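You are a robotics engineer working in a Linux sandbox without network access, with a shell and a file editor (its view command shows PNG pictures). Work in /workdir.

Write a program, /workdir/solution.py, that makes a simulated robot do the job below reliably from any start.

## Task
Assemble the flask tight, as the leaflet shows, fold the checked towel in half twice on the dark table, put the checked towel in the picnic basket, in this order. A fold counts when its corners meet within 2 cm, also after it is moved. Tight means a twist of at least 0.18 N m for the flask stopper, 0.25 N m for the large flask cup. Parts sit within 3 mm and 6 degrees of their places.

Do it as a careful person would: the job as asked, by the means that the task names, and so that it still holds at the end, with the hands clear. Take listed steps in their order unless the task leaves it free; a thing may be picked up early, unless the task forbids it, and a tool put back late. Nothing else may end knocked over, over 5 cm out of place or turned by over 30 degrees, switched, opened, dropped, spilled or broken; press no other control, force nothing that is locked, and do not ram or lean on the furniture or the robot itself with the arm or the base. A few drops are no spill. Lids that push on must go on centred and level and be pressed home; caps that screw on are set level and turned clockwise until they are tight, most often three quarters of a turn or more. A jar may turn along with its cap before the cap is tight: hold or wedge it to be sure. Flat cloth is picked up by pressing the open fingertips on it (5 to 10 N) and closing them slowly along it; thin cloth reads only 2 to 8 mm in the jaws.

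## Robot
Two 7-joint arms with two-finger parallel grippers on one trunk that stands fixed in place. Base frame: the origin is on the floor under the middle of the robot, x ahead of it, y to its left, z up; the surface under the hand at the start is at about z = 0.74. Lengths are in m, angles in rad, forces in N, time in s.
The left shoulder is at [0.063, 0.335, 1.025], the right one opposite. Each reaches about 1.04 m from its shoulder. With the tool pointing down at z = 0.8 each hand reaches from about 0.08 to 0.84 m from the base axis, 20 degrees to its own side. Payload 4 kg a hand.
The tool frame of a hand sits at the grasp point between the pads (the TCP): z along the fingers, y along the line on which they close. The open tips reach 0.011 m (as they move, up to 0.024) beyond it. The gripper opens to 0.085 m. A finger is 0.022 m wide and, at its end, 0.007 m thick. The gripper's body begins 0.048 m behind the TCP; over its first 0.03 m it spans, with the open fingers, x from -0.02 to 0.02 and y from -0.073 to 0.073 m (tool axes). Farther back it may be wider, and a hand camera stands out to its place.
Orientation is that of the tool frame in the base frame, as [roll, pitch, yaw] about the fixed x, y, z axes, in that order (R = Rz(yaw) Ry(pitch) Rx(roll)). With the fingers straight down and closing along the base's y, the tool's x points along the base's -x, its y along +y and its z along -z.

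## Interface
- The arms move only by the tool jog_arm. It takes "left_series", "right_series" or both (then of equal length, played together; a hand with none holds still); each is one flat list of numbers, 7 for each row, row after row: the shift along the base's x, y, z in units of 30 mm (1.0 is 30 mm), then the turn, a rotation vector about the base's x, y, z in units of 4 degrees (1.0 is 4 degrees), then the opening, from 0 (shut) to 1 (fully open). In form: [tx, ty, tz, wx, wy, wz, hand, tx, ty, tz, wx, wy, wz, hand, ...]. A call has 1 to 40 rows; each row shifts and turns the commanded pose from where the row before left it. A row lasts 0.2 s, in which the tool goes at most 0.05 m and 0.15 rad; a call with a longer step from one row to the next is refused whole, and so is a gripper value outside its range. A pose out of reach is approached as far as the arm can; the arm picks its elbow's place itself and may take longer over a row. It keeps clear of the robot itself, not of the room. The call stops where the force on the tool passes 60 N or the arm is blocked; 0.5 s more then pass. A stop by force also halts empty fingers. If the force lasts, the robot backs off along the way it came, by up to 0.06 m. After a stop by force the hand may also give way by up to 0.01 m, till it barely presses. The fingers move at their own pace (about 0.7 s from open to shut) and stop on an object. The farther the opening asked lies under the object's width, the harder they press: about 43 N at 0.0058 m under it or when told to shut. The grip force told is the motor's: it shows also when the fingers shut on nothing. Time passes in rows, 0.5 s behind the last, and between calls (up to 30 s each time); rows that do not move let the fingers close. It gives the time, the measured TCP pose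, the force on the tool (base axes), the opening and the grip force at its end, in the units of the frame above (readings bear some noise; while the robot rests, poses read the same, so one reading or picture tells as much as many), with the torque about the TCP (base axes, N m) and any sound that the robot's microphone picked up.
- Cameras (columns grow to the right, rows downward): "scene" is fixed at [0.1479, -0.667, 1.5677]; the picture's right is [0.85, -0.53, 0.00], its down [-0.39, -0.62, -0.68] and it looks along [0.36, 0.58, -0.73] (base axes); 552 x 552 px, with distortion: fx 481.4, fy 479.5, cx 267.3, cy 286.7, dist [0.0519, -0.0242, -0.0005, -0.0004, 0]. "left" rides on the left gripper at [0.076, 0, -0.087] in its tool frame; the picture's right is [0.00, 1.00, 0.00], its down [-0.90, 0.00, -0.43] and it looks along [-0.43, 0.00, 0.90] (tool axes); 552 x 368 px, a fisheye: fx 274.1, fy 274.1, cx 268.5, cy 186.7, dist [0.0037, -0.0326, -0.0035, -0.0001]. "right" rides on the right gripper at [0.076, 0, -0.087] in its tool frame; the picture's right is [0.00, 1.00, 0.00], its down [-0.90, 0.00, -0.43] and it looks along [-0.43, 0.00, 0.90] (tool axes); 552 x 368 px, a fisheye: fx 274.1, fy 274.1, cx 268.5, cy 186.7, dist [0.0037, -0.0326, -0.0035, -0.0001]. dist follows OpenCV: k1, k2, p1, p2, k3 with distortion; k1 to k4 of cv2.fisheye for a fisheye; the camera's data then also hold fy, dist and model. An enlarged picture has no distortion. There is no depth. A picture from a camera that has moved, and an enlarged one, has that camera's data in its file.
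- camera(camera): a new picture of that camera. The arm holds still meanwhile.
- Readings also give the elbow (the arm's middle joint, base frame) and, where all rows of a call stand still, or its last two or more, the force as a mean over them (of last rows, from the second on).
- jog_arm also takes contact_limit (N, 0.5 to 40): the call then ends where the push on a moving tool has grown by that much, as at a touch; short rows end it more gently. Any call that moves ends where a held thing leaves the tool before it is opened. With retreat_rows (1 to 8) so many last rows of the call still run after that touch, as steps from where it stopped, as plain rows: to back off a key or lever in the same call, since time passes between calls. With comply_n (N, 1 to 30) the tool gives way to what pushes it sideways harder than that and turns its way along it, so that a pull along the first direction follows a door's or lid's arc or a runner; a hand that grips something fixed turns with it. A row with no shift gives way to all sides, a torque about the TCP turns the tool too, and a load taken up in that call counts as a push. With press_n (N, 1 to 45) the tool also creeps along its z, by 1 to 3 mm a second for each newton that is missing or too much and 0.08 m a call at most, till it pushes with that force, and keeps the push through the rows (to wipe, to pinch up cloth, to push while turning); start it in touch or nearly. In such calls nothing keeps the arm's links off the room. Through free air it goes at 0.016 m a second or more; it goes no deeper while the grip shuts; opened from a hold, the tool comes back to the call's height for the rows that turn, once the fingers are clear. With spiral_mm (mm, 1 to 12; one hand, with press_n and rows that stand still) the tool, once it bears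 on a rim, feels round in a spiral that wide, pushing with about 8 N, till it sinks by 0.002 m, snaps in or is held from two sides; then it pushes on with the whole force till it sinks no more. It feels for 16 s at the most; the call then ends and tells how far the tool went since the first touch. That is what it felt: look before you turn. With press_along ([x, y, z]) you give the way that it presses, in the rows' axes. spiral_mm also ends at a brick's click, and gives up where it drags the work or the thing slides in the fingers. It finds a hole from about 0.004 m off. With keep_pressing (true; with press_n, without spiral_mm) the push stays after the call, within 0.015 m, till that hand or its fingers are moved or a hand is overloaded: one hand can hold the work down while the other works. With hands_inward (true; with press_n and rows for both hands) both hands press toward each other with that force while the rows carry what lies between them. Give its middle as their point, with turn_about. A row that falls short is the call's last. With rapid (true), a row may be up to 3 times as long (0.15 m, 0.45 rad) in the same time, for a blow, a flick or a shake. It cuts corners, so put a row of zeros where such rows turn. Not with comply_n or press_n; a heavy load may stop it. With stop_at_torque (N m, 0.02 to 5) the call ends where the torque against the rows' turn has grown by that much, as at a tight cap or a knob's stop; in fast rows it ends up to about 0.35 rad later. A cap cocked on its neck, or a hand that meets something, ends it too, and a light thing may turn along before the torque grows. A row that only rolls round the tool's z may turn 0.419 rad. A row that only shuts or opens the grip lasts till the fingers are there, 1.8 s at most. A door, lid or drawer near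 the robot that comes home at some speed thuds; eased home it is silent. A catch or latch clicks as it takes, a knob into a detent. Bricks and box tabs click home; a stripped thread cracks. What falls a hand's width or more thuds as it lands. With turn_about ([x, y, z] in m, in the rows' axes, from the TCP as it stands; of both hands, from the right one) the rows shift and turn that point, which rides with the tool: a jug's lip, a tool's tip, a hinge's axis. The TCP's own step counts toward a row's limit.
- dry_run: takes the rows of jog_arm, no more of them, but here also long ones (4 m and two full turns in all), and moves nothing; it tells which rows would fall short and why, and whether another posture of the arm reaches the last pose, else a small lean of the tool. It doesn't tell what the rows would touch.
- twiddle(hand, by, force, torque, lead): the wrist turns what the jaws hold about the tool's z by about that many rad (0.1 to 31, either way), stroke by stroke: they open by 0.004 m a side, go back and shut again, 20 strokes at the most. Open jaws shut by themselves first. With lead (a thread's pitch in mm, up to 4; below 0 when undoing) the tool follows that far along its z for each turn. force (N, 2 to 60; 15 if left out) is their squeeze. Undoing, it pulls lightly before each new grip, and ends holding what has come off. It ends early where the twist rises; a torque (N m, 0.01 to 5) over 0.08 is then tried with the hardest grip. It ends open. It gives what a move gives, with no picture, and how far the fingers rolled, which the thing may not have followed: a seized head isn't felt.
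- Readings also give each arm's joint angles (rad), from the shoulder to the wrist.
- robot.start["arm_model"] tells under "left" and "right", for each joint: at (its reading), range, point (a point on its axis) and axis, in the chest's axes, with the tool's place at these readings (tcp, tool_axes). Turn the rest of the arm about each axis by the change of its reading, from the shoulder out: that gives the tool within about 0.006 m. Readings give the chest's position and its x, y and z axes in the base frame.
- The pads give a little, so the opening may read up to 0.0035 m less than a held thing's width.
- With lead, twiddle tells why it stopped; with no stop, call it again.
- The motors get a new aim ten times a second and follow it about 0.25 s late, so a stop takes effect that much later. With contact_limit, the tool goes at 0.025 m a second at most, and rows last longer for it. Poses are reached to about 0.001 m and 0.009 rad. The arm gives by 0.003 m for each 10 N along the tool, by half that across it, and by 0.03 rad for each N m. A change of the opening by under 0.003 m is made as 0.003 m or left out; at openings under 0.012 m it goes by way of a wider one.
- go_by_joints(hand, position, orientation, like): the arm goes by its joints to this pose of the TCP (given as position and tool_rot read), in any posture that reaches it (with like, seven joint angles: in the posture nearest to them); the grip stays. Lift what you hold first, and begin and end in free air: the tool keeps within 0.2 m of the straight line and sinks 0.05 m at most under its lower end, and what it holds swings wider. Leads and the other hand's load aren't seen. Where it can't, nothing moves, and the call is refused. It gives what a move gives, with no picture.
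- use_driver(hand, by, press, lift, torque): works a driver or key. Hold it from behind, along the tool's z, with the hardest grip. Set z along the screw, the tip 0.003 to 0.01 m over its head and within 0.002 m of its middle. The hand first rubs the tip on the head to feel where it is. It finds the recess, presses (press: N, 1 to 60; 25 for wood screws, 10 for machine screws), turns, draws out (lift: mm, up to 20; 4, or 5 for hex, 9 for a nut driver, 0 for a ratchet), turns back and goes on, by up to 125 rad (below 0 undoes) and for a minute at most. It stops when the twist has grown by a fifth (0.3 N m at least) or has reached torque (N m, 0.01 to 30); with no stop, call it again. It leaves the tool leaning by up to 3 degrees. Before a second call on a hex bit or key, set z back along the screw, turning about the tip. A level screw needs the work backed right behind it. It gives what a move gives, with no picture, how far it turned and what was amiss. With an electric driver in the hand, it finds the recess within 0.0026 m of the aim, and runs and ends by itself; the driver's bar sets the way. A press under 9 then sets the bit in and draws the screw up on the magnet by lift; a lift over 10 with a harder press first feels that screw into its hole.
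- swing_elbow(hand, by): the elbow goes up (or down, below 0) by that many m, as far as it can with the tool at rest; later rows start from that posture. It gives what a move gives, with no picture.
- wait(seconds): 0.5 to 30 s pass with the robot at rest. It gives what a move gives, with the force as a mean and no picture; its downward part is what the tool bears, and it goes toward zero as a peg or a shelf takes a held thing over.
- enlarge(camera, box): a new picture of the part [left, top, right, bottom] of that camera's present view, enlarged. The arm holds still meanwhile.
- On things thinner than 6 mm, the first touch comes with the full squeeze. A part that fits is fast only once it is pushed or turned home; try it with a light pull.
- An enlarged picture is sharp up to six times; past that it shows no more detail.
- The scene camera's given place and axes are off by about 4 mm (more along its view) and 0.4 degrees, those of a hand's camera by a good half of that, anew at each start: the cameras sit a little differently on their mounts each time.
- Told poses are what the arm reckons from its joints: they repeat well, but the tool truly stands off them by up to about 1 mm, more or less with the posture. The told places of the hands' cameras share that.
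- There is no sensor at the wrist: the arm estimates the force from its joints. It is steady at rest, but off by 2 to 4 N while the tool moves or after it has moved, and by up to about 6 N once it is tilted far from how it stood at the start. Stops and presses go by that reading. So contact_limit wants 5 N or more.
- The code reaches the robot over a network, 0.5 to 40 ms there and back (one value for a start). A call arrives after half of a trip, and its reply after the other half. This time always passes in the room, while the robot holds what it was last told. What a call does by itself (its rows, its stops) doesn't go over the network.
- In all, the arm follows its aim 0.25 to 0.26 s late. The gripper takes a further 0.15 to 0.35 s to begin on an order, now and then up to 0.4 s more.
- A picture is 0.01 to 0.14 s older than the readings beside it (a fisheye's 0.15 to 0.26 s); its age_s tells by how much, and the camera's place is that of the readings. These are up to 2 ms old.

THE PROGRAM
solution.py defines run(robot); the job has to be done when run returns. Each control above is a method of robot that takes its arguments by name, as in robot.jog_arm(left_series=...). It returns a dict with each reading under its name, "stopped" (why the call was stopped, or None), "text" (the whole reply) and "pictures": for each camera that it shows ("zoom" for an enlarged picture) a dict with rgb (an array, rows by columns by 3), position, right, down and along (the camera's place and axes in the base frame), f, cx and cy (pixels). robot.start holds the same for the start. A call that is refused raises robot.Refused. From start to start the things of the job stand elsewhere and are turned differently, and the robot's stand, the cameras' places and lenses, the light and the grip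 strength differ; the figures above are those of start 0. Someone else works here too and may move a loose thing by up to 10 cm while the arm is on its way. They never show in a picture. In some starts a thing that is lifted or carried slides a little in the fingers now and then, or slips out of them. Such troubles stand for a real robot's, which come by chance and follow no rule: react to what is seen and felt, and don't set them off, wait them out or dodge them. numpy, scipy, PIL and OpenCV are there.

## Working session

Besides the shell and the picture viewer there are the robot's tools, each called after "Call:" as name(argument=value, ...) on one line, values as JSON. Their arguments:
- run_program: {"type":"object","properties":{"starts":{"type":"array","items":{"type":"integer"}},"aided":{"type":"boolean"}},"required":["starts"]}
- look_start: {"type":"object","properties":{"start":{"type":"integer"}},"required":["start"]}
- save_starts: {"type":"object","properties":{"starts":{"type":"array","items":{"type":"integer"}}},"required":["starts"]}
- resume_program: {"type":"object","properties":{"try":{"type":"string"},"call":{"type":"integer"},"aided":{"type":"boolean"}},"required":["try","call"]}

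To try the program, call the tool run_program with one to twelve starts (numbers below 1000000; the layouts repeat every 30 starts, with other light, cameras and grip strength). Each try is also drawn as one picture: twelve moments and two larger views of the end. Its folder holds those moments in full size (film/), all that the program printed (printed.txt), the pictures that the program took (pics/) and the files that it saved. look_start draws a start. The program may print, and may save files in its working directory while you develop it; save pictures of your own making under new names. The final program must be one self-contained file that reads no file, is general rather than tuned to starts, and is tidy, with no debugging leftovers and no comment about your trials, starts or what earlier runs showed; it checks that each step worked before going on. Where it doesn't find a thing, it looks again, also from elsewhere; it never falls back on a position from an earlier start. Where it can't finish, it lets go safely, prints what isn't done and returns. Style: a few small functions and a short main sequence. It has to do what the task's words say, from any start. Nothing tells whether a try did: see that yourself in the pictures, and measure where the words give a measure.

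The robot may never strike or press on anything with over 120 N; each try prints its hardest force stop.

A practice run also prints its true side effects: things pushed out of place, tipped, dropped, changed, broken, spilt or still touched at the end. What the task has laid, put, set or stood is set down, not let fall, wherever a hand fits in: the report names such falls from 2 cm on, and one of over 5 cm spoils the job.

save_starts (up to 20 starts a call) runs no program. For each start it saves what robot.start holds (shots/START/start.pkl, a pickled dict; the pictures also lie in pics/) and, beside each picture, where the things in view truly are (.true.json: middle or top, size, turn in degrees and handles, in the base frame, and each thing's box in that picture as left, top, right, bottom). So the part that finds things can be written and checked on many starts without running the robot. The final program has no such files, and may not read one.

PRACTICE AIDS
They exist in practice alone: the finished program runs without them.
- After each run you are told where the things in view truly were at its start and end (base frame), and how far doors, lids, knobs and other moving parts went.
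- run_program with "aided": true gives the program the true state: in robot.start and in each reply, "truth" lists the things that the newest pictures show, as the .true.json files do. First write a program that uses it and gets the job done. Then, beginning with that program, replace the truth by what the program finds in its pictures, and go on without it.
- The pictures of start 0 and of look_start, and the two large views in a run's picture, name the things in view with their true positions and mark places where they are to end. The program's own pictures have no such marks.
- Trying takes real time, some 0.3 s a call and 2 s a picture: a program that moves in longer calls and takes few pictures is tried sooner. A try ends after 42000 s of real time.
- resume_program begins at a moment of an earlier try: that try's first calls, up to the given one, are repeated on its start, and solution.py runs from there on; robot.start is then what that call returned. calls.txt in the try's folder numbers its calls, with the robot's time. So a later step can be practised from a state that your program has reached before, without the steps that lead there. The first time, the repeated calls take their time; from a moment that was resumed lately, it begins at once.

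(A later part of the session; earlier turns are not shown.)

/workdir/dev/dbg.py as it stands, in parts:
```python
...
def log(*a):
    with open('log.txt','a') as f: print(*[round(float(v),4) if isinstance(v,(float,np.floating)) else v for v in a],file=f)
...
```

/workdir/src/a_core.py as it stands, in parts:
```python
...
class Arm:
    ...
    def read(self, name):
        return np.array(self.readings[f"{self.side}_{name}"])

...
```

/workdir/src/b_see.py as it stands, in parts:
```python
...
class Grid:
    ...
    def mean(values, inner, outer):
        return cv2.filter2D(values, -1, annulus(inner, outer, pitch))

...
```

View /tmp/m.png

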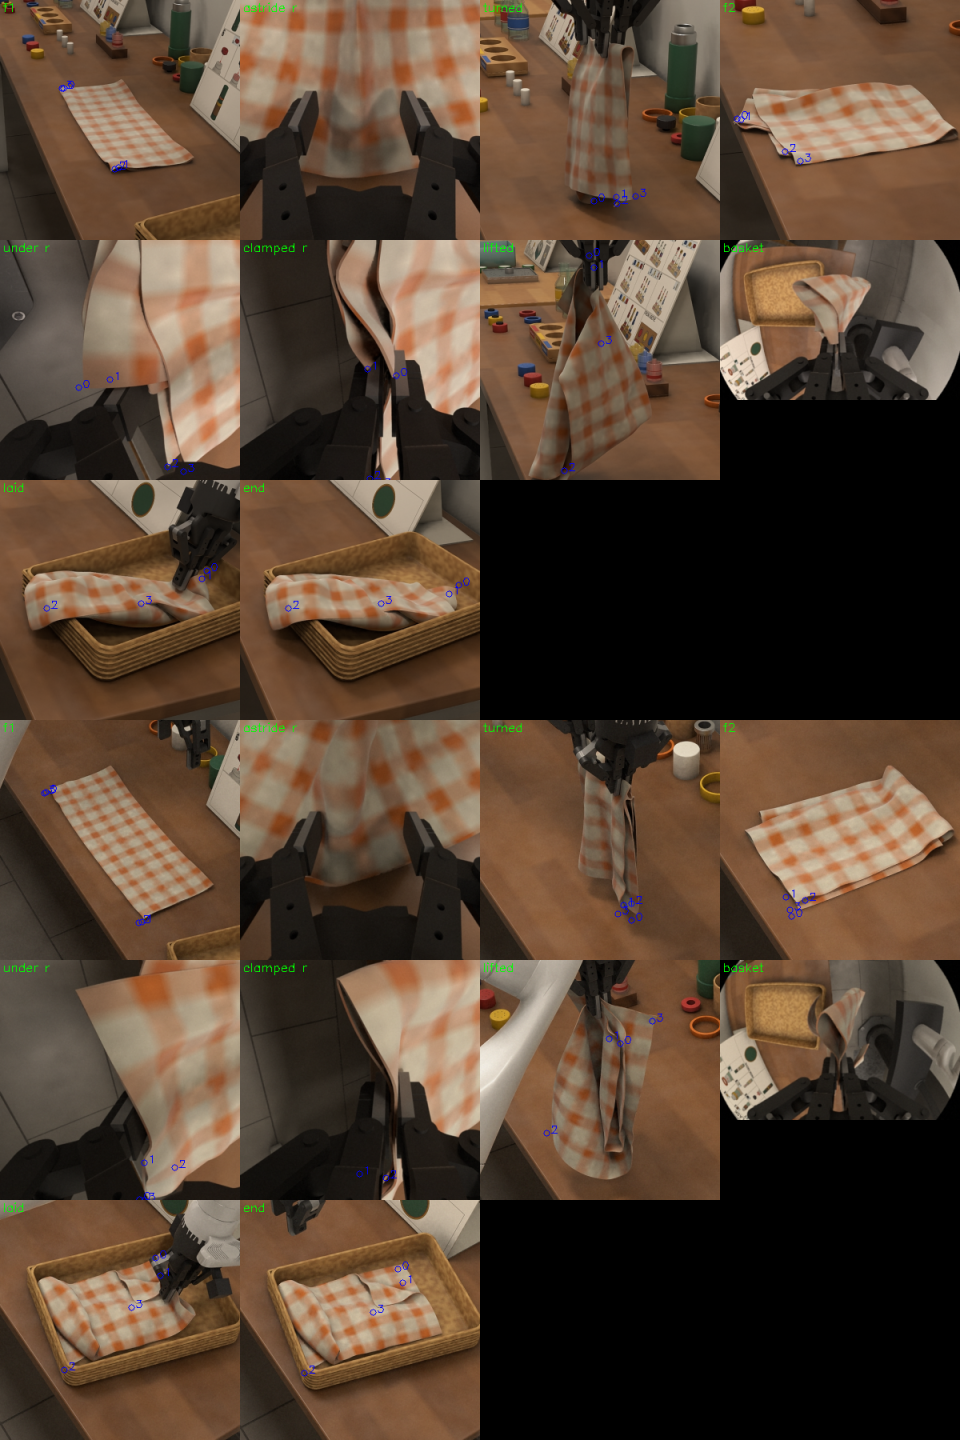

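```bash
cd /workdir && cat > dev/layers.py <<'E'
import glob,sys,re,json,numpy as np
# corners as T1 (near-left), T2 (far-left), B2 (far-right), B1 (near-right), relative to their mean
def cs(l): return np.array(json.loads(re.search(r'\[\[.*\]\]',l)[0]))
for run in sys.argv[1:]:
  for d in sorted(glob.glob(f'/workdir/runs/{run}_start*'),key=lambda d:int(d.split('start')[1])):
    L=[l for l in open(d+'/log.txt').read().split('\n')]; R=[i for i,l in enumerate(L) if l.startswith('RESULT') and '[[' in l]
    if len(R)<2: continue
    S=[l for l in L[:R[0]] if l.startswith('SIGHT')]; c=cs(S[-2]); o=np.argsort(-c[:,1]); l=sorted(o[:2],key=lambda i:c[i,0]); r=sorted(o[2:],key=lambda i:-c[i,0]); o=l+r
    f1=cs(L[R[0]])[o]; out='%s %s z0 %2d %2d F1 L%3d%3d z%2d R%3d%3d z%2d'%(run,d.split('start')[1],c[o[0],2],c[o[3],2],*(f1[0]-f1[1])[:2],f1[0,2],*(f1[3]-f1[2])[:2],f1[3,2])
    cl=[x.split() for x in L[R[0]:R[1]] if 'clamped l' in x]; out+=' g %s %s'%(cl[0][2][:3],cl[0][4][:3]) if cl else ''
    for k in (1,-1):
        if k==-1 and (len(R)<4 or run=='069'): continue
        c=cs(L[R[k]])[o].astype(float); c[:,2]-=c[:,2].min()
        if k==-1: c[:,:2]*=-1
        g=np.linalg.norm(c[:,None]-c,axis=-1).max(); m=c.mean(0)*[1,1,0]; c-=m
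        out+=' | %3.0f '%g+' '.join('%3.0f%4.0f%3.0f,'%tuple(p) for p in c)
    print(out)
E
python3 dev/layers.py 069 074
```

```text
069 42 z0  1  4 F1 L -4  2 z 1 R -6  4 z 7 g 3.7 4.8 |  16  -5   1  0,  -4   5  0,   0  -2  0,   8  -5  0,
069 43 z0  4  1 F1 L -7 -6 z 8 R -4 -2 z 2 g 4.4 4.8 |  14   2  -5  8,  -3  -2  8,  -3   6  1,   5   0  0,
069 44 z0  5  1 F1 L -7 -1 z 6 R -5  3 z 1 g 3.2 3.5 |  13  -2  -1 10,  -6   2  1,   2   0  1,   6  -1  0,
069 45 z0  1  1 F1 L -5 -3 z 2 R -4 -2 z 2 g 4.1 3.7 |  13   0  -4  5,  -2   0  5,  -4   7  0,   6  -3  0,
069 46 z0  1  1 F1 L -4 -6 z 1 R -4 -2 z 2 g 4.5 5.1 |  11   2  -2  1,  -4   0  1,  -2   5  1,   5  -4  0,
069 47 z0  1  1 F1 L -2 -5 z 2 R-11-22 z 9 g 3.8 3.8 |  26  -4  -2  4,  -6  -6  1,   8  15  1,   2  -6  0,
069 48 z0  1  1 F1 L -2 -5 z 2 R-14-18 z 4 g 5.6 3.5 |  25  -5  -2  4,  -7  -4  0,   8  16  1,   5 -10  1,
069 49 z0  1  3 F1 L -3  4 z 2 R -5  6 z 5 g 3.2 3.2 |  53  11 -22  0,  12 -18  0, -20  22  0,  -4  18  0,
069 50 z0  7  1 F1 L  0-11 z 9 R-11-19 z 1 g 4.0 4.0 |  26   2  -1 21,  -9  -4  7,   3  14  0,   4  -8  3,
069 53 z0  1  1 F1 L -1 -9 z 3 R -9  2 z 1 g 5.3 3.7 |  23   4   2  4,  -6  -2  1,  -8   8  2,  10  -8  0,
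074 40 z0 11  1 F1 L -3 -5 z13 R -6 -1 z 4 g 3.7 5.2 |  18   7  -3 14,  -1  -2  0,  -4   3  1,  -2   1  0, |  20   5  -6 14,  -2  -2  0,  -4   6  1,   0   2  0,
074 41 z0  1 14 F1 L -5  2 z 2 R -1  2 z17 g 3.6 3.2 |  17   0  -5  2,  -2  -4  2,  -6  10  0,   8  -0  0, |  21  -2  -8  4,  -2  -4  2,  -6  12  0,  10   1  0,
074 42 z0  1  5 F1 L -4 -6 z 1 R -2 -3 z11 g 3.7 4.1 |  10  -1  -2  3,  -3  -3  0,   0   6  3,   3  -1  0, |   9   0  -0  3,  -2  -0  0,  -2   3  2,   4  -2  0,
074 45 z0  1  1 F1 L -5 -3 z 5 R -8 -6 z 1 g 3.7 4.1 |  14  -1  -1 12,  -3  -2 11,  -3   7  5,   6  -3  0, |  19   0  -4  9,  -2  -6  8,  -4  12  5,   6  -2  0,
074 48 z0  1  1 F1 L -4 -1 z 1 R-11-11 z 5 g 3.8 9.5 | 135  28 -67  0, -23  58  8, -19  53  9,  15 -43  4, | 280  17 -14  0, -104   1 20, -89   2  8, 175  10 42,
074 49 z0  1  1 F1 L -3  0 z 2 R -3  2 z 7 g 4.0 3.2 |  21   3  -8  4,   1  -6  0,  -8  10  0,   3   4  0, |  27   5 -11  9,   2  -5  0, -10  10  0,   3   6  1,
074 50 z0  1 15 F1 L -4  1 z 1 R -4  7 z17 g 5.5 3.5 |  12  -3  -4  3,  -3  -3  1,  -1   8  4,   6  -1  0, |  16  -2  -6  0,  -5  -2  2,  -2   9  5,  10  -1  0,
074 52 z0  1  1 F1 L -5 -5 z 5 R -6 -1 z 5 g 3.1 4.3 |  32  -8  -8  6,  -9 -13  0,  -1  18  0,  17   2  0, | 268  10  16 19, -90 -46  0, -80 -18  0, 160  49  6,
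```

```bash
cd /workdir && ls && wc -l src/*.py dev/*.py | tail -60 && cat mk.sh && cat src/a_core.py
```

```text
__pycache__
dev
mk.sh
pics
runs
shots
solution.py
src
start0
   161 dev/old_f_054.py
   185 dev/old_f_058.py
   215 dev/old_f_069.py
   147 dev/old_f_centre2.py
   153 dev/old_f_clamp.py
   162 dev/old_f_flip.py
   162 dev/old_f_flip2.py
   186 dev/old_f_foldback.py
   163 dev/old_f_ridge.py
   172 dev/old_f_tablead.py
    10 dev/re_outline.py
     9 dev/sheet.py
    11 dev/sights.py
    13 dev/signed.py
     4 dev/sub.py
    31 dev/sv.py
    13 dev/t1.py
    12 dev/t10.py
    11 dev/t11.py
    14 dev/t2.py
    23 dev/t3.py
    28 dev/t4.py
    13 dev/t5.py
    12 dev/t6.py
    11 dev/t7.py
    19 dev/t8.py
    18 dev/t9.py
    17 dev/tab.py
     1 dev/var.py
    58 dev/x1.py
    26 dev/x10.py
     7 dev/x11.py
     6 dev/x12.py
    19 dev/x13.py
    11 dev/x14.py
    14 dev/x15.py
     8 dev/x16.py
     2 dev/x17.py
    33 dev/x18.py
    17 dev/x19.py
    10 dev/x2.py
    45 dev/x20.py
    16 dev/x21.py
    14 dev/x22.py
    38 dev/x23.py
    20 dev/x24.py
    15 dev/x25.py
    18 dev/x26.py
    21 dev/x27.py
    36 dev/x28.py
    16 dev/x29.py
    10 dev/x3.py
     7 dev/x30.py
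    10 dev/x4.py
     4 dev/x5.py
    27 dev/x6.py
    20 dev/x7.py
    16 dev/x8.py
     8 dev/x9.py
  6742 total
#!/bin/sh
cat src/*.py dev/dbg.py "$@" > solution.py && python3 -m py_compile solution.py
"""Assemble the tea flask, fold the checked towel twice and lay it in the picnic basket."""
from collections import namedtuple

import cv2
import numpy as np
from scipy import ndimage, optimize
from scipy.spatial.transform import Rotation

TABLE = 0.74                                # height of the table top
STAND = 0.16                                # how far the robot's own stand reaches ahead
JAWS = 0.085                                # widest opening
LENS = np.array([0.076, 0.0, -0.087])       # hand camera in the tool frame
PALM = 0.047                                # from the TCP back to the gripper's body
UPPER, FORE = 0.421, 0.314                  # lengths of upper arm and forearm
UP = np.array([0.0, 0.0, 1.0])
FLIP = np.diag([1.0, -1.0, -1.0])


class Failure(Exception):
    """A step could not be done."""


class Mishap(Failure):
    """A step went wrong, but is worth another try."""


# ---------------------------------------------------------------- geometry

def at(xy, height):
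    """The point that lies so high above the table."""
    return np.array([xy[0], xy[1], TABLE + height])


def heading(angle):
    return np.array([np.cos(angle), np.sin(angle)])


def bearing(vector):
    return np.arctan2(vector[1], vector[0])


def wrap(angle):
    return (angle + np.pi) % (2 * np.pi) - np.pi


def length(vector):
    return np.linalg.norm(vector, axis=-1)


def tool_axes(attitude):
    """Tool frame for (yaw, pitch, roll). At zero it points down with its camera on the +x side;
    pitch swings the fingertips toward the camera's side, roll swings them to the left of it."""
    yaw, pitch, roll = attitude
    return Rotation.from_euler("ZYX", [yaw, -pitch, roll]).as_matrix() @ FLIP


def tip_reach(width):
    """How far the fingertips stand beyond the TCP at this opening."""
    return np.sqrt(0.0575 ** 2 - (width / 2 - 0.0052) ** 2) - 0.0333


# ---------------------------------------------------------------- arms

class Arm:
    """One arm with its gripper and camera; both arms share one dict of readings."""

    def __init__(self, robot, side, readings):
        self.robot, self.side, self.readings = robot, side, readings
        self.winding = -1 if side == "left" else 1
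        self.shoulder = np.array([0.06, -0.33 * self.winding, 1.025])
        self.width = min(self.opening, JAWS)
        self.lens_error = np.zeros(3)
        self.load = self.wood = None
        self.lens = self.picture()
        self.lens_axes = {name: self.axes.T @ self.lens[name] for name in ("right", "down", "along")}
        self.resync()

    def read(self, name):
        return np.array(self.readings[f"{self.side}_{name}"])

    @property
    def position(self):
        return self.read("position")

    @property
    def axes(self):
        return Rotation.from_euler("xyz", self.read("tool_rot")).as_matrix()

    @property
    def opening(self):
        return float(self.read("opening"))

    def call(self, control, **arguments):
        reply = getattr(self.robot, control)(**arguments)
        self.readings.update(reply)
        return reply

    def resync(self):
        """Take the measured pose as the commanded one, with the yaw wound as the last joint is."""
        yaw, pitch, roll = Rotation.from_matrix(self.axes @ FLIP).as_euler("ZYX")
        wrist = self.position - 0.31 * self.axes[:, 2]
        wound = bearing(wrist - self.read("elbow")) + self.winding * self.read("joint angles")[6]
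        self.aim = self.position
        self.attitude = np.array([wound + wrap(yaw - wound), -pitch, roll])

    def posture(self, position, attitude, margin=0.0):
        """The joint angles for a pose with the elbow straight up, or None if it is too near or too far."""
        axes = tool_axes(attitude)
        span = position - 0.31 * axes[:, 2] - self.shoulder
        reach = length(span)
        if not 0.245 + margin < reach < 0.735 - margin:
            return None
        lean = np.arccos(span[2] / reach) - np.arccos((reach ** 2 + UPPER ** 2 - FORE ** 2) / (2 * UPPER * reach))
        bend = np.arccos((reach ** 2 - UPPER ** 2 - FORE ** 2) / (2 * UPPER * FORE))
        forearm = Rotation.from_euler("ZY", [bearing(span), lean + bend])
        roll, flex, spin = (forearm.inv() * Rotation.from_matrix(axes @ np.diag([-1, -1, 1]))).as_euler("ZYZ")
        if abs(roll) > np.pi / 2:
            roll, flex, spin = wrap(roll + np.pi), -flex, wrap(spin + np.pi)
        return np.array([bearing(span) * self.winding, lean, 0, bend, -roll * self.winding, flex, -spin * self.winding])

    def reaches(self, position, attitude, margin=0.015):
        """Whether the arm gets to this pose with some play left in its joints."""
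        joints = self.posture(position, attitude, margin)
        return joints is not None and abs(joints[5]) < 1.95 and abs(attitude[0] - joints[0] * self.winding) < 2.7

    def swing(self, position, attitude):
        """Go by the joints to a pose in free air, or just above it, ending with the elbow up; True if that worked."""
        for goal in (position + rise * UP for rise in (0, 0.02, 0.04) if self.reaches(position + rise * UP, attitude, 0)):
            try:
                reply = self.call("go_by_joints", hand=self.side, position=goal.tolist(), like=self.posture(goal, attitude).tolist(),
                                  orientation=Rotation.from_matrix(tool_axes(attitude)).as_euler("xyz").tolist())
            except self.robot.Refused:
                log("swing refused", goal, attitude)
                continue
            self.aim, self.attitude = goal, np.array(attitude)
            if reply["stopped"]:
                self.resync()
            return not reply["stopped"]
        return False

    def rows(self, poses, widths=None):
        """Rows of jog_arm that lead through these (position, attitude) poses."""
        rows, here, axes = [], self.aim, tool_axes(self.attitude)
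        for (position, attitude), width in zip(poses, widths or [self.width] * len(poses)):
            turned = tool_axes(attitude)
            turn = Rotation.from_matrix(turned @ axes.T).as_rotvec(degrees=True)
            rows += [*(position - here) / 0.03, *turn / 4, width / JAWS]
            here, axes = position, turned
        return [float(value) for value in rows]

    def line(self, position=None, attitude=None, step=0.04, count=None, start=None):
        """Evenly spaced poses from the present (or the given) pose to another."""
        here, held = start or (self.aim, self.attitude)
        position = here if position is None else np.asarray(position, float)
        attitude = held if attitude is None else np.asarray(attitude, float)
        count = count or int(max(length(position - here) / step, np.abs(attitude - held).sum() / 0.14)) + 1
        return [(here + (position - here) * k / count, held + (attitude - held) * k / count)
                for k in range(1, count + 1)]

    def go(self, position=None, attitude=None, step=0.04, pause=0, **options):
        poses = self.line(position, attitude, step)
        return play({self: poses + poses[-1:] * pause}, **options)

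    def grip(self, width):
        self.width = float(np.clip(width, 0, JAWS))
        return self.go()

    def settle(self, position, attitude):
        """Go to a pose and trim away what the joints' friction leaves over."""
        self.go(position, attitude, pause=1)
        for _ in range(4):
            miss = position - self.position
            lean = Rotation.from_matrix(tool_axes(attitude) @ self.axes.T).as_rotvec()
            if length(miss[:2]) < 0.0004 and length(lean[:2]) < 0.005:
                break
            row = [*0.7 * miss / 0.03, *0.5 * np.degrees(lean) / 4, self.width / JAWS]
            self.call("jog_arm", **{f"{self.side}_series": [float(value) for value in row]})

    def picture(self):
        return self.call("camera", camera=self.side)["pictures"][self.side]

    def close_up(self, centre, radius):
        """An enlarged picture of the level disc around this point."""
        camera = dict(self.lens, position=self.position + self.axes @ LENS,
                      **{name: self.axes @ axis for name, axis in self.lens_axes.items()})
        outline = project(camera, centre + radius * SPOKES)
        box = np.clip([outline.min(0), outline.max(0)], 0, camera["rgb"].shape[1::-1]).ravel()
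        return self.call("enlarge", camera=self.side, box=[int(v) for v in box])["pictures"]["zoom"]


def play(paths, **options):
    """Move one arm or both through their poses; True if all of them were reached."""
    count = max(map(len, paths.values()))
    paths = {arm: poses + poses[-1:] * (count - len(poses)) for arm, poses in paths.items()}
    for first in range(0, count, 40):
        part = {arm: poses[first:first + 40] for arm, poses in paths.items()}
        series = {f"{arm.side}_series": arm.rows(poses) for arm, poses in part.items()}
        reply = next(iter(paths)).call("jog_arm", **series, **options)
        arrived = not reply["stopped"] and "out of reach" not in reply["text"]
        for arm, poses in part.items():
            arm.aim, arm.attitude = poses[-1]
            if not arrived or "press_n" in options:
                arm.resync()
        if not arrived:
            return False
    return True


# ---------------------------------------------------------------- pictures

SPOKES = np.array([[*heading(angle), 0] for angle in np.linspace(0, 2 * np.pi, 72, endpoint=False)])


def project(camera, points):
    """Pixel (column, row) of base-frame points."""
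    offset = np.asarray(points) - camera["position"]
    x, y, z = (offset @ camera[name] for name in ("right", "down", "along"))
    if camera.get("model") == "fisheye":
        off_axis = np.hypot(x, y) + 1e-9
        angle = np.arctan2(off_axis, z)
        scale = angle * np.polyval([*camera["dist"][::-1], 1], angle ** 2) / off_axis
    else:
        scale = 1 / np.maximum(z, 1e-6)
    return np.stack([camera["cx"] + camera["f"] * x * scale,
                     camera["cy"] + camera.get("fy", camera["f"]) * y * scale], -1)


def sample(camera, points, image=None):
    """What the picture (or an image of the same view) shows at a 2-d array of points."""
    image = camera["rgb"] if image is None else image
    pixels = project(camera, points).astype(np.float32)
    return cv2.remap(image.astype(np.float32), pixels, None, cv2.INTER_LINEAR, borderMode=cv2.BORDER_REPLICATE)


def rim_contrast(camera, centre, radii):
    """For each radius, how strongly the colour changes across that circle, all the way round."""
    polar = np.sqrt(sample(camera, centre + SPOKES[:, None] * radii[:, None]))
    return length(np.gradient(cv2.GaussianBlur(polar, (7, 1), 1.3), axis=1).mean(0))


def fit_rims(camera, guess, rims, span=0.006):
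    """Centre of the level concentric rims near the guess, and how clear they are."""
    def contrast(shift, pitch):
        radii = np.arange(min(rims) - 0.0012, max(rims) + 0.0012, pitch)
        profile = rim_contrast(camera, guess + np.append(shift, 0) / 1000, radii)
        return sum(profile[np.abs(radii - rim) < 0.0007].max() for rim in rims)

    steps = np.arange(-span, span + 1e-6, 0.001) * 1000
    rough = max((np.array([x, y]) for x in steps for y in steps), key=lambda shift: contrast(shift, 0.0004))
    simplex = rough + [[0, 0], [0.5, 0], [0, 0.5]]
    best = optimize.minimize(lambda shift: -contrast(shift, 0.0001), rough, method="Nelder-Mead",
                             options={"initial_simplex": simplex, "xatol": 0.02, "fatol": 1e-3})
    return guess + np.append(best.x, 0) / 1000, -best.fun
```

```bash
cd /workdir && cat src/b_see.py src/c_table.py
```

```text
def in_view(camera, points):
    """Which points a hand camera sees past its open fingers."""
    column, row = np.moveaxis(project(camera, points), -1, 0)
    u, v = (column - camera["cx"]) / camera["f"], (row - camera["cy"]) / camera["f"]
    return (np.hypot(u, v) < 0.93) & (row > 1) & (v < 0.5) & ((v < 0.11) | (np.abs(u) < 0.26))


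def tones(rgb, wood):
    """Log lightness, redness and blueness, each against the table's colour."""
    red, green, blue = np.moveaxis(np.log((rgb + 4.0) / (wood + 4.0)), -1, 0)
    return np.stack([green, red - green, blue - green], -1).astype(np.float32)


def wood_colour(camera):
    """The table's colour in this picture."""
    pixels = camera["rgb"][::3, ::3].reshape(-1, 3).astype(float) + 1
    red, green, blue = pixels.T
    brown = (red > 1.25 * green) & (red < 1.65 * green) & (green > 1.2 * blue) & (green < 1.7 * blue) & (red > 45)
    return np.median(pixels[brown] if brown.sum() > 200 else pixels, axis=0)


def blend(views, points, feature=lambda image: image):
    """The tones (or a feature of them) at a 2-d array of points, mostly from the pictures that look steeply on them."""
    total, weight = 0, 1e-9
    for view in views:
        rays = view["position"] - points
        share = (in_view(view, points) * (rays[..., 2] / length(rays)) ** 4)[..., None]
        total += share * feature(tones(sample(view, points), wood_colour(view)))
        weight += share
    return total / weight


def edginess(image):
    """The log strength of the clearest edge near each cell."""
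    image = cv2.GaussianBlur(image * np.float32([0.6, 1.5, 1]), (0, 0), 1)
    edges = length(np.concatenate(np.gradient(image, axis=(0, 1)), -1))
    return np.log(cv2.dilate(edges, disc(2)) + 0.005)[..., None]


def annulus(inner, outer, pitch):
    """A filter that takes the mean between two radii."""
    steps = np.arange(-round(outer / pitch) - 1, round(outer / pitch) + 2) * pitch
    radius = np.hypot(*np.meshgrid(steps, steps))
    weights = np.clip(np.minimum(radius - inner, outer - radius) / pitch + 0.5, 0, 1)
    return (weights / weights.sum()).astype(np.float32)


def disc(radius):
    return cv2.getStructuringElement(cv2.MORPH_ELLIPSE, (2 * radius + 1, 2 * radius + 1))


class Grid:
    """Square cells over a stretch of the table; the first index runs along x."""

    def __init__(self, low, high, pitch):
        self.low, self.pitch = np.array(low, float), pitch
        self.xy = np.stack(np.meshgrid(*(np.arange(a, b, pitch) for a, b in zip(low, high)), indexing="ij"), -1)
        self.shape = self.xy.shape[:2]

    def level(self, height):
        return np.dstack([self.xy, np.full(self.shape, TABLE + height)])

    def places(self, cells):
        """Where these cells lie, given in OpenCV's order."""
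        return self.low + cells.reshape(-1, 2)[:, ::-1] * self.pitch

    def lookup(self, values, xy):
        index = np.moveaxis((np.asarray(xy)[..., :2] - self.low) / self.pitch, -1, 0)
        return ndimage.map_coordinates(values, index.reshape(2, -1), order=1, mode="nearest").reshape(index.shape[1:])


def hull(mask):
    """The filled convex hull of a mask."""
    filled = np.zeros(mask.shape, np.uint8)
    if mask.any():
        cv2.fillConvexPoly(filled, cv2.convexHull(cv2.findNonZero(mask.astype(np.uint8))), 1)
    return filled > 0


def blobs(mask):
    """The connected pieces of a mask, largest first."""
    labels, count = ndimage.label(mask)
    sizes = np.bincount(labels.ravel())[1:]
    return [labels == index + 1 for index in np.argsort(-sizes)[:20]] if count else []


def morph(mask, operation, radius):
    return cv2.morphologyEx(mask.astype(np.uint8), operation, disc(radius)) > 0


def peaks(grid, score, least, count):
    """The places of the highest separate peaks of a score."""
    cells = np.argwhere((score == ndimage.maximum_filter(score, round(0.04 / grid.pitch))) & (score > least))
    cells = sorted(map(tuple, cells), key=lambda cell: -score[cell])[:count]
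    V["scores"] = [score[cell] for cell in cells]
    return [grid.xy[cell] for cell in cells]


# ---------------------------------------------------------------- the flask's parts

# Sizes in m. radius: of the outline; waist: where the pads take it, so far (hold) under its top;
# hole, rim: radii of the top face; tone: that face's colour, as tones() gives it; clear: the least contrast of its rims;
# seat: height of the part's foot in the finished flask; thread: how far it screws down to that.
Part = namedtuple("Part", "name radius waist hold hole rim height tone clear seat thread")
FLASK = Part("tea flask", 0.0303, 0.0234, 0.028, 0.0148, 0.0176, 0.162, (0.55, -0.32, 0.29), 0.5, 0.000, 0)
SLEEVE = Part("cork sleeve", 0.0303, 0.0303, 0.008, 0.0273, 0.0303, 0.060, (0.25, -0.04, -0.05), 0.25, 0.030, 0)
BAND = Part("grip band", 0.0303, 0.0303, 0.010, 0.0273, 0.0303, 0.018, (0.42, -0.08, -0.65), 0.3, 0.090, 0)
RING = Part("shoulder ring", 0.0282, 0.0282, 0.008, 0.0239, 0.0282, 0.010, (0.15, 0.20, -0.12), 0.3, 0.130, 0)
INFUSER = Part("leaf infuser", 0.0173, 0.0173, 0.005, 0.0109, 0.0173, 0.050, (0.70, -0.31, 0.31), 0.45, 0.120, 0)
SEAL = Part("stopper seal", 0.0174, 0.0174, 0.007, 0.0079, 0.0174, 0.012, (-0.30, 0.65, 0.23), 0.4, 0.167, 0)
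STOPPER = Part("flask stopper", 0.0174, 0.0174, 0.011, 0, 0.0172, 0.023, (-0.15, -0.28, 0.29), 0.4, 0.170, 0.006)
SMALL_CUP = Part("small flask cup", 0.0222, 0.0222, 0.020, 0, 0.0219, 0.048, (0.95, -0.32, 0.28), 0.7, 0.150, 0)
LARGE_CUP = Part("large flask cup", 0.0270, 0.0270, 0.020, 0, 0.0267, 0.062, (0.20, -0.65, 0.14), 0.15, 0.140, 0.0045)
PARTS = (SLEEVE, BAND, RING, INFUSER, SEAL, STOPPER, SMALL_CUP, LARGE_CUP)
TWISTS = {STOPPER.name: 0.3, LARGE_CUP.name: 0.4}       # N m; well over what counts as tight
LEAD = 0.003                                # pitch of both threads
TONE_WEIGHTS = np.array([0.4, 1.5, 1.0], np.float32)

# A part that has fallen over. hue: the redness and blueness of its side; light: the range of its lightness;
# profile: (radius, height) from the foot up; grip: the (radius, height) where it is taken;
# tilts: the angles from upright at which it may have come to rest.
Shape = namedtuple("Shape", "hue light profile grip tilts")
LYING, UPSIDE_DOWN = np.pi / 2, np.pi
SHAPES = {
    FLASK.name: Shape((-0.33, 0.14), (-3, 3), ((0.03, 0), (0.0267, 0.04), (0.0267, 0.13), (0.018, 0.162)),
                      (0.0267, 0.09), (LYING,)),
    SLEEVE.name: Shape((-0.02, -0.15), (-0.8, 3), ((0.0303, 0), (0.0303, 0.06)), (0.0303, 0.03), (LYING,)),
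    BAND.name: Shape((-0.06, -0.7), (-0.8, 3), ((0.0303, 0), (0.0303, 0.018)), (0.0303, 0.009), (LYING,)),
    RING.name: Shape((0.22, -0.18), (-0.8, 3), ((0.0282, 0), (0.0282, 0.01)), (0.0282, 0.005), (LYING,)),
    INFUSER.name: Shape((-0.27, 0.23), (-3, 3), ((0.014, 0), (0.014, 0.042), (0.0173, 0.042), (0.0173, 0.05)),
                        (0.0173, 0.044), (LYING - 0.1, UPSIDE_DOWN)),
    SEAL.name: Shape((0.6, 0.2), (-3, 0.3), ((0.0095, 0), (0.0095, 0.005), (0.0174, 0.005), (0.0174, 0.012)),
                     (0.0174, 0.007), (LYING, UPSIDE_DOWN)),
    STOPPER.name: Shape((-0.25, 0.24), (-3, -0.1), ((0.007, 0), (0.007, 0.007), (0.0174, 0.007), (0.0174, 0.023)),
                        (0.0174, 0.015), (0.6, LYING, UPSIDE_DOWN)),
    SMALL_CUP.name: Shape((-0.27, 0.22), (-0.3, 3), ((0.0222, 0), (0.0222, 0.048)), (0.0222, 0.024), (LYING, UPSIDE_DOWN)),
    LARGE_CUP.name: Shape((-0.6, 0.06), (-3, 3), ((0.027, 0), (0.027, 0.062)), (0.027, 0.031), (LYING, UPSIDE_DOWN))}


def rims_of(part):
    return [radius for radius in (part.hole, part.rim) if radius]


def stray(image, part):
    """How far these tones lie from that of the part's top."""
    return length((image - np.float32(part.tone)) * TONE_WEIGHTS)


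def likeness(part, image, pitch):
    """For each cell of a level view in tones, how much it looks like the middle of the part's top."""
    def mean(values, inner, outer):
        return cv2.filter2D(values, -1, annulus(inner, outer, pitch))

    radius = 0.022 if part is FLASK else part.rim
    inner = part.hole + 0.0007 if part.hole else -1
    face = mean(image, inner, radius - 0.0007)
    contrast = [length(face - mean(image, radius + 0.002, radius + 0.006))]
    if part.hole:
        contrast.append(length(face - mean(image, part.hole - 0.005, part.hole - 0.001)))
    contrast = np.minimum(np.mean(contrast, 0), 2 * np.min(contrast, 0)).clip(0, 0.6 if part.hole else 0.3)
    return contrast - 2 * mean(stray(image, part), inner, radius - 0.0007)


def candidates(part, views, on_table):
    """The likeliest places of an upright part in these hand pictures, best first."""
    grid = Grid((0.2, -0.8), (0.95, 0.85), 0.002)
    total, weight = np.zeros(grid.shape), np.zeros(grid.shape)
    points = grid.level(part.height)
    for view in views:
        row, column = ((view["position"][:2] - grid.low) / grid.pitch).astype(int)
        window = np.s_[max(row - 140, 0):row + 140, max(column - 130, 0):max(column + 130, 1)]
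        seen = cv2.erode(in_view(view, points[window]).astype(np.uint8), disc(int(part.radius / grid.pitch)),
                         borderValue=0)
        rays = view["position"] - points[window]
        share = seen * (rays[..., 2] / length(rays)) ** 6
        total[window] += share * likeness(part, tones(sample(view, points[window]), wood_colour(view)), grid.pitch)
        weight[window] += share
    return peaks(grid, np.where((weight > 0.05) & on_table(grid.xy), total / (weight + 1e-9), -9), -0.6, 3)


def hue_share(image, shape):
    """From 0 for the table to 1 where these tones are those of the part's side."""
    ratio = (image[..., 1] + 1j * image[..., 2]) / complex(*shape.hue)
    lit = (shape.light[0] < image[..., 0]) & (image[..., 0] < shape.light[1])
    return np.float32(lit * np.clip(2.2 * (ratio.real - 0.48), 0, 1) * np.clip(3 - 4.5 * np.abs(np.angle(ratio)), 0, 1))


def extent(part):
    """How far a part reaches from its middle."""
    return np.hypot(part.radius, part.height / 2)


def fallen_candidates(part, views, on_table):
    """The likeliest places of a part that may lie any way up, best first."""
    grid, blur = Grid((0.2, -0.8), (0.95, 0.85), 0.003), extent(part) / 0.006
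    share = hue_share(blend(views, grid.level(part.radius)), SHAPES[part.name])
    score = ndimage.gaussian_filter(share, blur) - ndimage.gaussian_filter(share, 2 * blur)
    return peaks(grid, score * on_table(grid.xy), 0.06, 3)


def grip_height(shape, tilt):
    """How high above the table a part's grip lies when it rests at this tilt."""
    return max(radius * np.sin(tilt) - (height - shape.grip[1]) * np.cos(tilt) for radius, height in shape.profile)


def silhouette(lens, grid, shape, grip, tilt, toward):
    """The cells of the table that a part hides from the lens, with its grip at this point and tilted that way."""
    axes = Rotation.from_euler("ZY", [toward, tilt]).as_matrix()
    rays = np.array([grip + (radius * SPOKES + (height - shape.grip[1]) * UP) @ axes.T - lens
                     for radius, height in shape.profile])
    circles = ((lens + rays * (TABLE - lens[2]) / rays[..., 2:])[..., 1::-1] - grid.low[::-1]) / grid.pitch
    mask = np.zeros(grid.shape, np.uint8)
    for pair in zip(circles, circles[1:]):
        cv2.fillConvexPoly(mask, cv2.convexHull(np.int32(16 * np.vstack(pair))), 1, shift=4)
    return mask > 0


def fit_silhouette(camera, wood, part, xy):
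    """(merit, xy of the grip, tilt, toward) for the resting pose near xy that best explains a close-up."""
    shape, lens, play_cells = SHAPES[part.name], camera["position"], 30
    grid = Grid(xy - 1.3 * extent(part) - 0.035, xy + 1.3 * extent(part) + 0.035, 0.0007)
    share = hue_share(tones(sample(camera, grid.level(0), cv2.blur(camera["rgb"], (3, 3))), wood), shape)
    fits = []
    for tilt in shape.tilts:
        height = grip_height(shape, tilt)
        for toward in np.arange(1 if tilt == UPSIDE_DOWN else 48) * np.pi / 24:
            grip = xy + (shape.grip[1] - shape.profile[-1][1] / 2) * np.sin(tilt) * heading(toward)
            mask = silhouette(lens, grid, shape, at(grip, height), tilt, toward)[(slice(play_cells, -play_cells),) * 2]
            inner, outer = mask & ~morph(mask, cv2.MORPH_ERODE, 4), morph(mask, cv2.MORPH_DILATE, 4) & ~mask
            response = cv2.matchTemplate(share, np.float32(inner / inner.sum() - outer / outer.sum()), cv2.TM_CCORR)
            shift = (np.array(cv2.minMaxLoc(response)[3][::-1]) - play_cells) * grid.pitch
            fits.append((response.max(), grip + shift * (1 - height / (lens[2] - TABLE)), tilt, toward))
    V["fits"] = [(round(max(f[0] for f in fits if f[2] == t), 2), round(t, 1)) for t in shape.tilts]
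    return max(fits, key=lambda fit: fit[0])


# ---------------------------------------------------------------- the table

# tilt: from upright, or None if that is not known; toward: the bearing to which a tilted thing's top points
Thing = namedtuple("Thing", "xy part tilt toward", defaults=(0, 0))
BASKET = (0.29, 0.205, 0.055)               # its length, width and height


def front_edge(views, about, ys):
    """Where the table's near edge runs, given roughly that and the ys of its bare cells."""
    grid = Grid((about - 0.03, np.percentile(ys, 20)), (about + 0.03, np.percentile(ys, 80)), 0.002)
    woodiness = np.median(blend(views, grid.level(0)) @ [1, 3, 0], 1)
    return grid.xy[np.argmax(np.gradient(ndimage.gaussian_filter1d(woodiness, 1))), 0, 0]


class Table:
    """What stands where: the top's edges, leaflets, low clutter, and loose things as upright cylinders."""

    def __init__(self, views):
        self.grid = grid = Grid((0.1, -1.1), (1.05, 0.95), 0.005)
        points, x = grid.level(0), grid.xy[..., 0]
        seen = np.array([in_view(view, points) for view in views])
        light, red, blue = np.moveaxis([tones(sample(view, points), wood_colour(view)) for view in views], -1, 0)
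        wood = seen & (np.abs(light + 0.05) < 0.45) & (np.abs(red + 0.04) < 0.11) & (np.abs(blue - 0.04) < 0.12)
        grey = seen & (red < -0.17) & (blue > 0.12)
        self.bare = morph(wood.sum(0) > 0.25 * seen.sum(0), cv2.MORPH_OPEN, 1)
        top = blobs(morph(self.bare, cv2.MORPH_OPEN, 3))[0]
        self.front, self.back = front_edge(views, np.percentile(x[top], 0.2), grid.xy[top][:, 1]), np.percentile(x[top], 99.8)
        self.top = hull(blobs(morph(self.bare, cv2.MORPH_OPEN, 1))[0])
        paper = (grey.sum(0) > 0.5 * seen.sum(0)) & ~self.bare & (x > self.front) & (x < self.back - 0.01)
        self.tall = np.zeros(grid.shape, bool)
        for sheet in blobs(morph(morph(paper, cv2.MORPH_CLOSE, 1), cv2.MORPH_OPEN, 3)):
            if sheet.sum() > 150 and x[sheet].max() > self.back - 0.1 and x[sheet].min() > self.front + 0.15:
                self.tall |= hull(sheet)
        self.to_tall, self.things = self.distances(self.tall), {}
        self.parts = {part.name: part for part in (FLASK, *PARTS)}
        edges = blend(views, Grid(grid.low, grid.xy[-1, -1] + 0.001, grid.pitch / 2).level(0.005), edginess)[::2, ::2, 0]
        busy = (edges > np.median(edges[top]) + 0.9) & (x > self.front + 0.015) & (x < self.back - 0.025)
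        self.set_clutter(morph(ndimage.binary_fill_holes(busy), cv2.MORPH_ERODE, 1))

    def distances(self, mask):
        return ndimage.distance_transform_edt(~mask) * self.grid.pitch

    def set_clutter(self, mask):
        self.clutter, self.to_clutter = mask, self.distances(mask | self.tall)

    def wipe(self, xy, radius):
        """Strike a loose thing's own traces from the clutter."""
        away = length(self.grid.xy - xy)
        labels, _ = ndimage.label(self.clutter)
        for label in set(labels[away < radius]) - {0}:
            trace = labels == label
            self.set_clutter(self.clutter & ~(trace if away[trace].max() < radius + 0.06 else away < radius + 0.025))

    def holds(self, xy):
        """Whether a thing could stand at these places."""
        return ((self.grid.lookup(1.0 * self.top, xy) > 0.5) & (xy[..., 0] > self.front + 0.01) & (xy[..., 0] < self.back - 0.01)
                & (self.grid.lookup(self.to_tall, xy) > 0.01))

    def apart(self, xy, but=()):
        """How far these places lie from the nearest loose thing's middle."""
        return np.min([np.ones(np.shape(xy)[:-1])] + [length(xy - thing.xy) for name, thing in self.things.items()
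                                                      if name not in but], 0)

    def room(self, centres, radii, but=(), slack=0):
        """The least gap between these balls and everything that stands on the table, give or take the slack."""
        xy, height = centres[..., :2], centres[..., 2] - TABLE
        foot = xy - np.multiply.outer(height.clip(0, 0.29), [0.24, 0])        # leaflets lean back
        sides = [(self.grid.lookup(self.to_tall, foot), 0.29), (self.back + 0.03 - xy[..., 0], 9),
                 (self.grid.lookup(self.to_clutter, xy) - slack, 0.075)]
        sides += [(length(xy - thing.xy) - thing.part.radius - slack, thing.part.height)
                  for name, thing in self.things.items() if name not in but]
        gaps = [np.hypot(np.maximum(across, 0), np.maximum(height - top, 0)) for across, top in sides]
        return (np.min(gaps, 0) - radii).min(-1)

    def spots(self, name, near, apart):
        """Free places for a loose thing, best first: so far from the others, and near this place."""
        xy = self.grid.xy[::3, ::3].reshape(-1, 2)
        xy = xy[(xy[:, 0] > self.front + 0.07) & (xy[:, 0] < self.back - 0.05) & self.holds(xy - [0, 0.1])
                & (self.grid.lookup(self.to_clutter, xy) > 0.055)]
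        gap = self.apart(xy, [name])
        order = np.argsort(0.1 * length(xy - near) - np.minimum(gap, apart))
        return xy[order][gap[order] > 0.07]


def hand_balls(position, attitude, width, load=None):
    """Balls that cover the hand and its load."""
    pad = width / 2
    paired = [(0, pad + 0.004, 0.008, 0.012), (0, pad + 0.012, -0.018, 0.015), (0, 0.052, -0.058, 0.022),
              (0.076, 0.02, -0.1, 0.03)]
    balls = paired + [(x, -y, z, radius) for x, y, z, radius in paired]
    balls = np.array(balls + [(0, 0, -z, 0.045) for z in (0.1, 0.15, 0.2, 0.25, 0.31)])
    centres, radii = position + balls[:, :3] @ tool_axes(attitude).T, balls[:, 3]
    if load:
        radius = load.part.radius
        centres, radii = np.vstack([centres, position - UP * (load.hang - radius / 2)]), np.append(radii, radius)
    return centres, radii


def hand_room(table, poses, width, load=None, but=(), slack=0):
    return min(table.room(*hand_balls(*pose, width, load), but, slack) for pose in poses)


def draw_in(arm, position, attitude):
    """The place nearest to this one, at its height, that the arm reaches in this attitude."""
    outward = np.append(heading(bearing(position - 0.31 * tool_axes(attitude)[:, 2] - arm.shoulder)), 0)
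    for shift in sorted(np.arange(-0.3, 0.15, 0.01), key=abs):
        if arm.reaches(position + shift * outward, attitude, 0.008):
            return position + shift * outward
    return position


def travel(arm, table, position, attitude, pause=0):
    """Go up, across and down to a pose, clear of everything on the way; a load is kept as low as that allows."""
    def clear_height(place, held):
        def merit(height):
            pose = draw_in(arm, at(place, height), held), held
            return min(hand_room(table, [pose], arm.width, arm.load, slack=0.05 if arm.load else 0.1), 0.02)

        return max(np.arange(floor, max(floor + 0.01, 0.5), 0.02), key=lambda height: merit(height) - 0.001 * height)

    ends = arm.aim[2] - TABLE, position[2] - TABLE
    floor = max(min(ends), 0.05 + arm.load.hang) if arm.load else max(ends)
    across = [(arm.aim, arm.attitude)] + arm.line([*position[:2], arm.aim[2]], attitude, 0.035)
    heights = ndimage.maximum_filter1d([clear_height(*pose) for pose in across], 3 if arm.load else 999)
    route = [(draw_in(arm, at(place, height), held), held) for (place, held), height in zip(across, heights)]
    poses = []
    for pose in route + [(position, attitude)]:
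        poses += arm.line(*pose, step=0.036 if arm.load else 0.045, start=poses[-1] if poses else None)
    if not play({arm: poses + poses[-1:] * pause}):
        raise Mishap(f"the {arm.side} arm was stopped on its way")


def best_attitude(arm, table, poses_of, width, pitches=(0,), but=(), yaws=np.arange(-3.6, 3.6, 0.15)):
    """(room, attitude) in which the arm reaches all positions of poses_of(attitude) with the most room."""
    choices = []
    for pitch in pitches:
        for yaw in yaws:
            attitude = np.array([yaw, pitch, 0])
            poses = [(position, attitude) for position in poses_of(attitude)]
            if all(arm.reaches(*pose) for pose in poses):
                room = hand_room(table, poses, width, but=but)
                twist = abs(yaw - bearing(poses[0][0] - arm.shoulder))
                choices.append((min(room, 0.025) - 0.002 * twist - 0.03 * abs(pitch), room, attitude))
    return max(choices, key=lambda choice: choice[0])[1:] if choices else (-1, None)


def rest_pose(arm):
    return np.array([0.42, 1.45 * arm.shoulder[1], 1.12]), np.array([0, 0.1, 0])


def elbow_astray(arm):
    return abs(arm.read("joint angles")[2]) > 0.3


def rest(arm, table):
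    """Park the arm high up on its own side, with its elbow up."""
    if length(arm.aim - rest_pose(arm)[0]) > 0.001:
        travel(arm, table, *rest_pose(arm))
    if elbow_astray(arm):
        arm.swing(*rest_pose(arm))


def get_ready(arms):
    """Bring both arms from any start to their resting places."""
    play({arm: arm.line([0.42, arm.aim[1], 1.15]) for arm in arms})
    for arm in arms:
        arm.swing(*rest_pose(arm))


def survey(arms):
    """Hand pictures of the whole table, in three rows."""
    views = []
    for x, pitch, order in [(0.64, 0.5, 1), (0.5, 0.35, -1), (0.43, -0.15, 1)]:
        for sideways in [(0.6, -0.2), (0.4, -0.4), (0.2, -0.6), (0.0, -0.75)][::order]:
            paths = {arm: arm.line([x, y, 1.08], (0, pitch, 0)) for arm, y in zip(arms, sideways)}
            play({arm: poses + poses[-1:] * 3 for arm, poses in paths.items()})
            views += [arm.picture() for arm in arms]
    for index, arm in enumerate(arms):
        arm.wood = np.median([wood_colour(view) for view in views[index::2]], 0)
    return views


def find_basket(views):
    """The middle of the wicker basket and the bearing of its long side, or None."""
    grid = Grid((0.15, -1.15), (0.95, 0.15), 0.003)
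    yellow = -blend(views, grid.level(BASKET[2]))[..., 1:].sum(-1)
    pieces = blobs(morph(cv2.GaussianBlur(yellow, (0, 0), 1.5) > 0.12, cv2.MORPH_OPEN, 8))
    if not pieces:
        return None

    def walls(pose, outset):
        ahead, left = heading(pose[2]), heading(pose[2] + np.pi / 2)
        corners = [pose[:2] + a * (BASKET[0] / 2 + outset) * ahead + b * (BASKET[1] / 2 + outset) * left
                   for a, b in ((1, 1), (1, -1), (-1, -1), (-1, 1), (1, 1))]
        return grid.lookup(yellow, np.linspace(corners[:-1], corners[1:], 40)[3:-3]).mean(0)

    def contrast(pose):
        return walls(pose, -0.005) - walls(pose, 0.005)

    box = grid.places(cv2.boxPoints(cv2.minAreaRect(cv2.findNonZero(pieces[0].astype(np.uint8)))))
    long = max(box[1] - box[0], box[2] - box[1], key=length)
    rough = np.append(box.mean(0), bearing(long * np.sign(long[0])))
    pose = optimize.minimize(lambda pose: -contrast(pose).sum(), rough, method="Nelder-Mead", options={
        "initial_simplex": rough + np.vstack([np.zeros(3), np.diag([0.005, 0.005, 0.03])])}).x
    log("basket", rough, pose, contrast(pose))
    return (pose[:2], pose[2]) if np.sort(contrast(pose))[1] > 0.05 else None
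```

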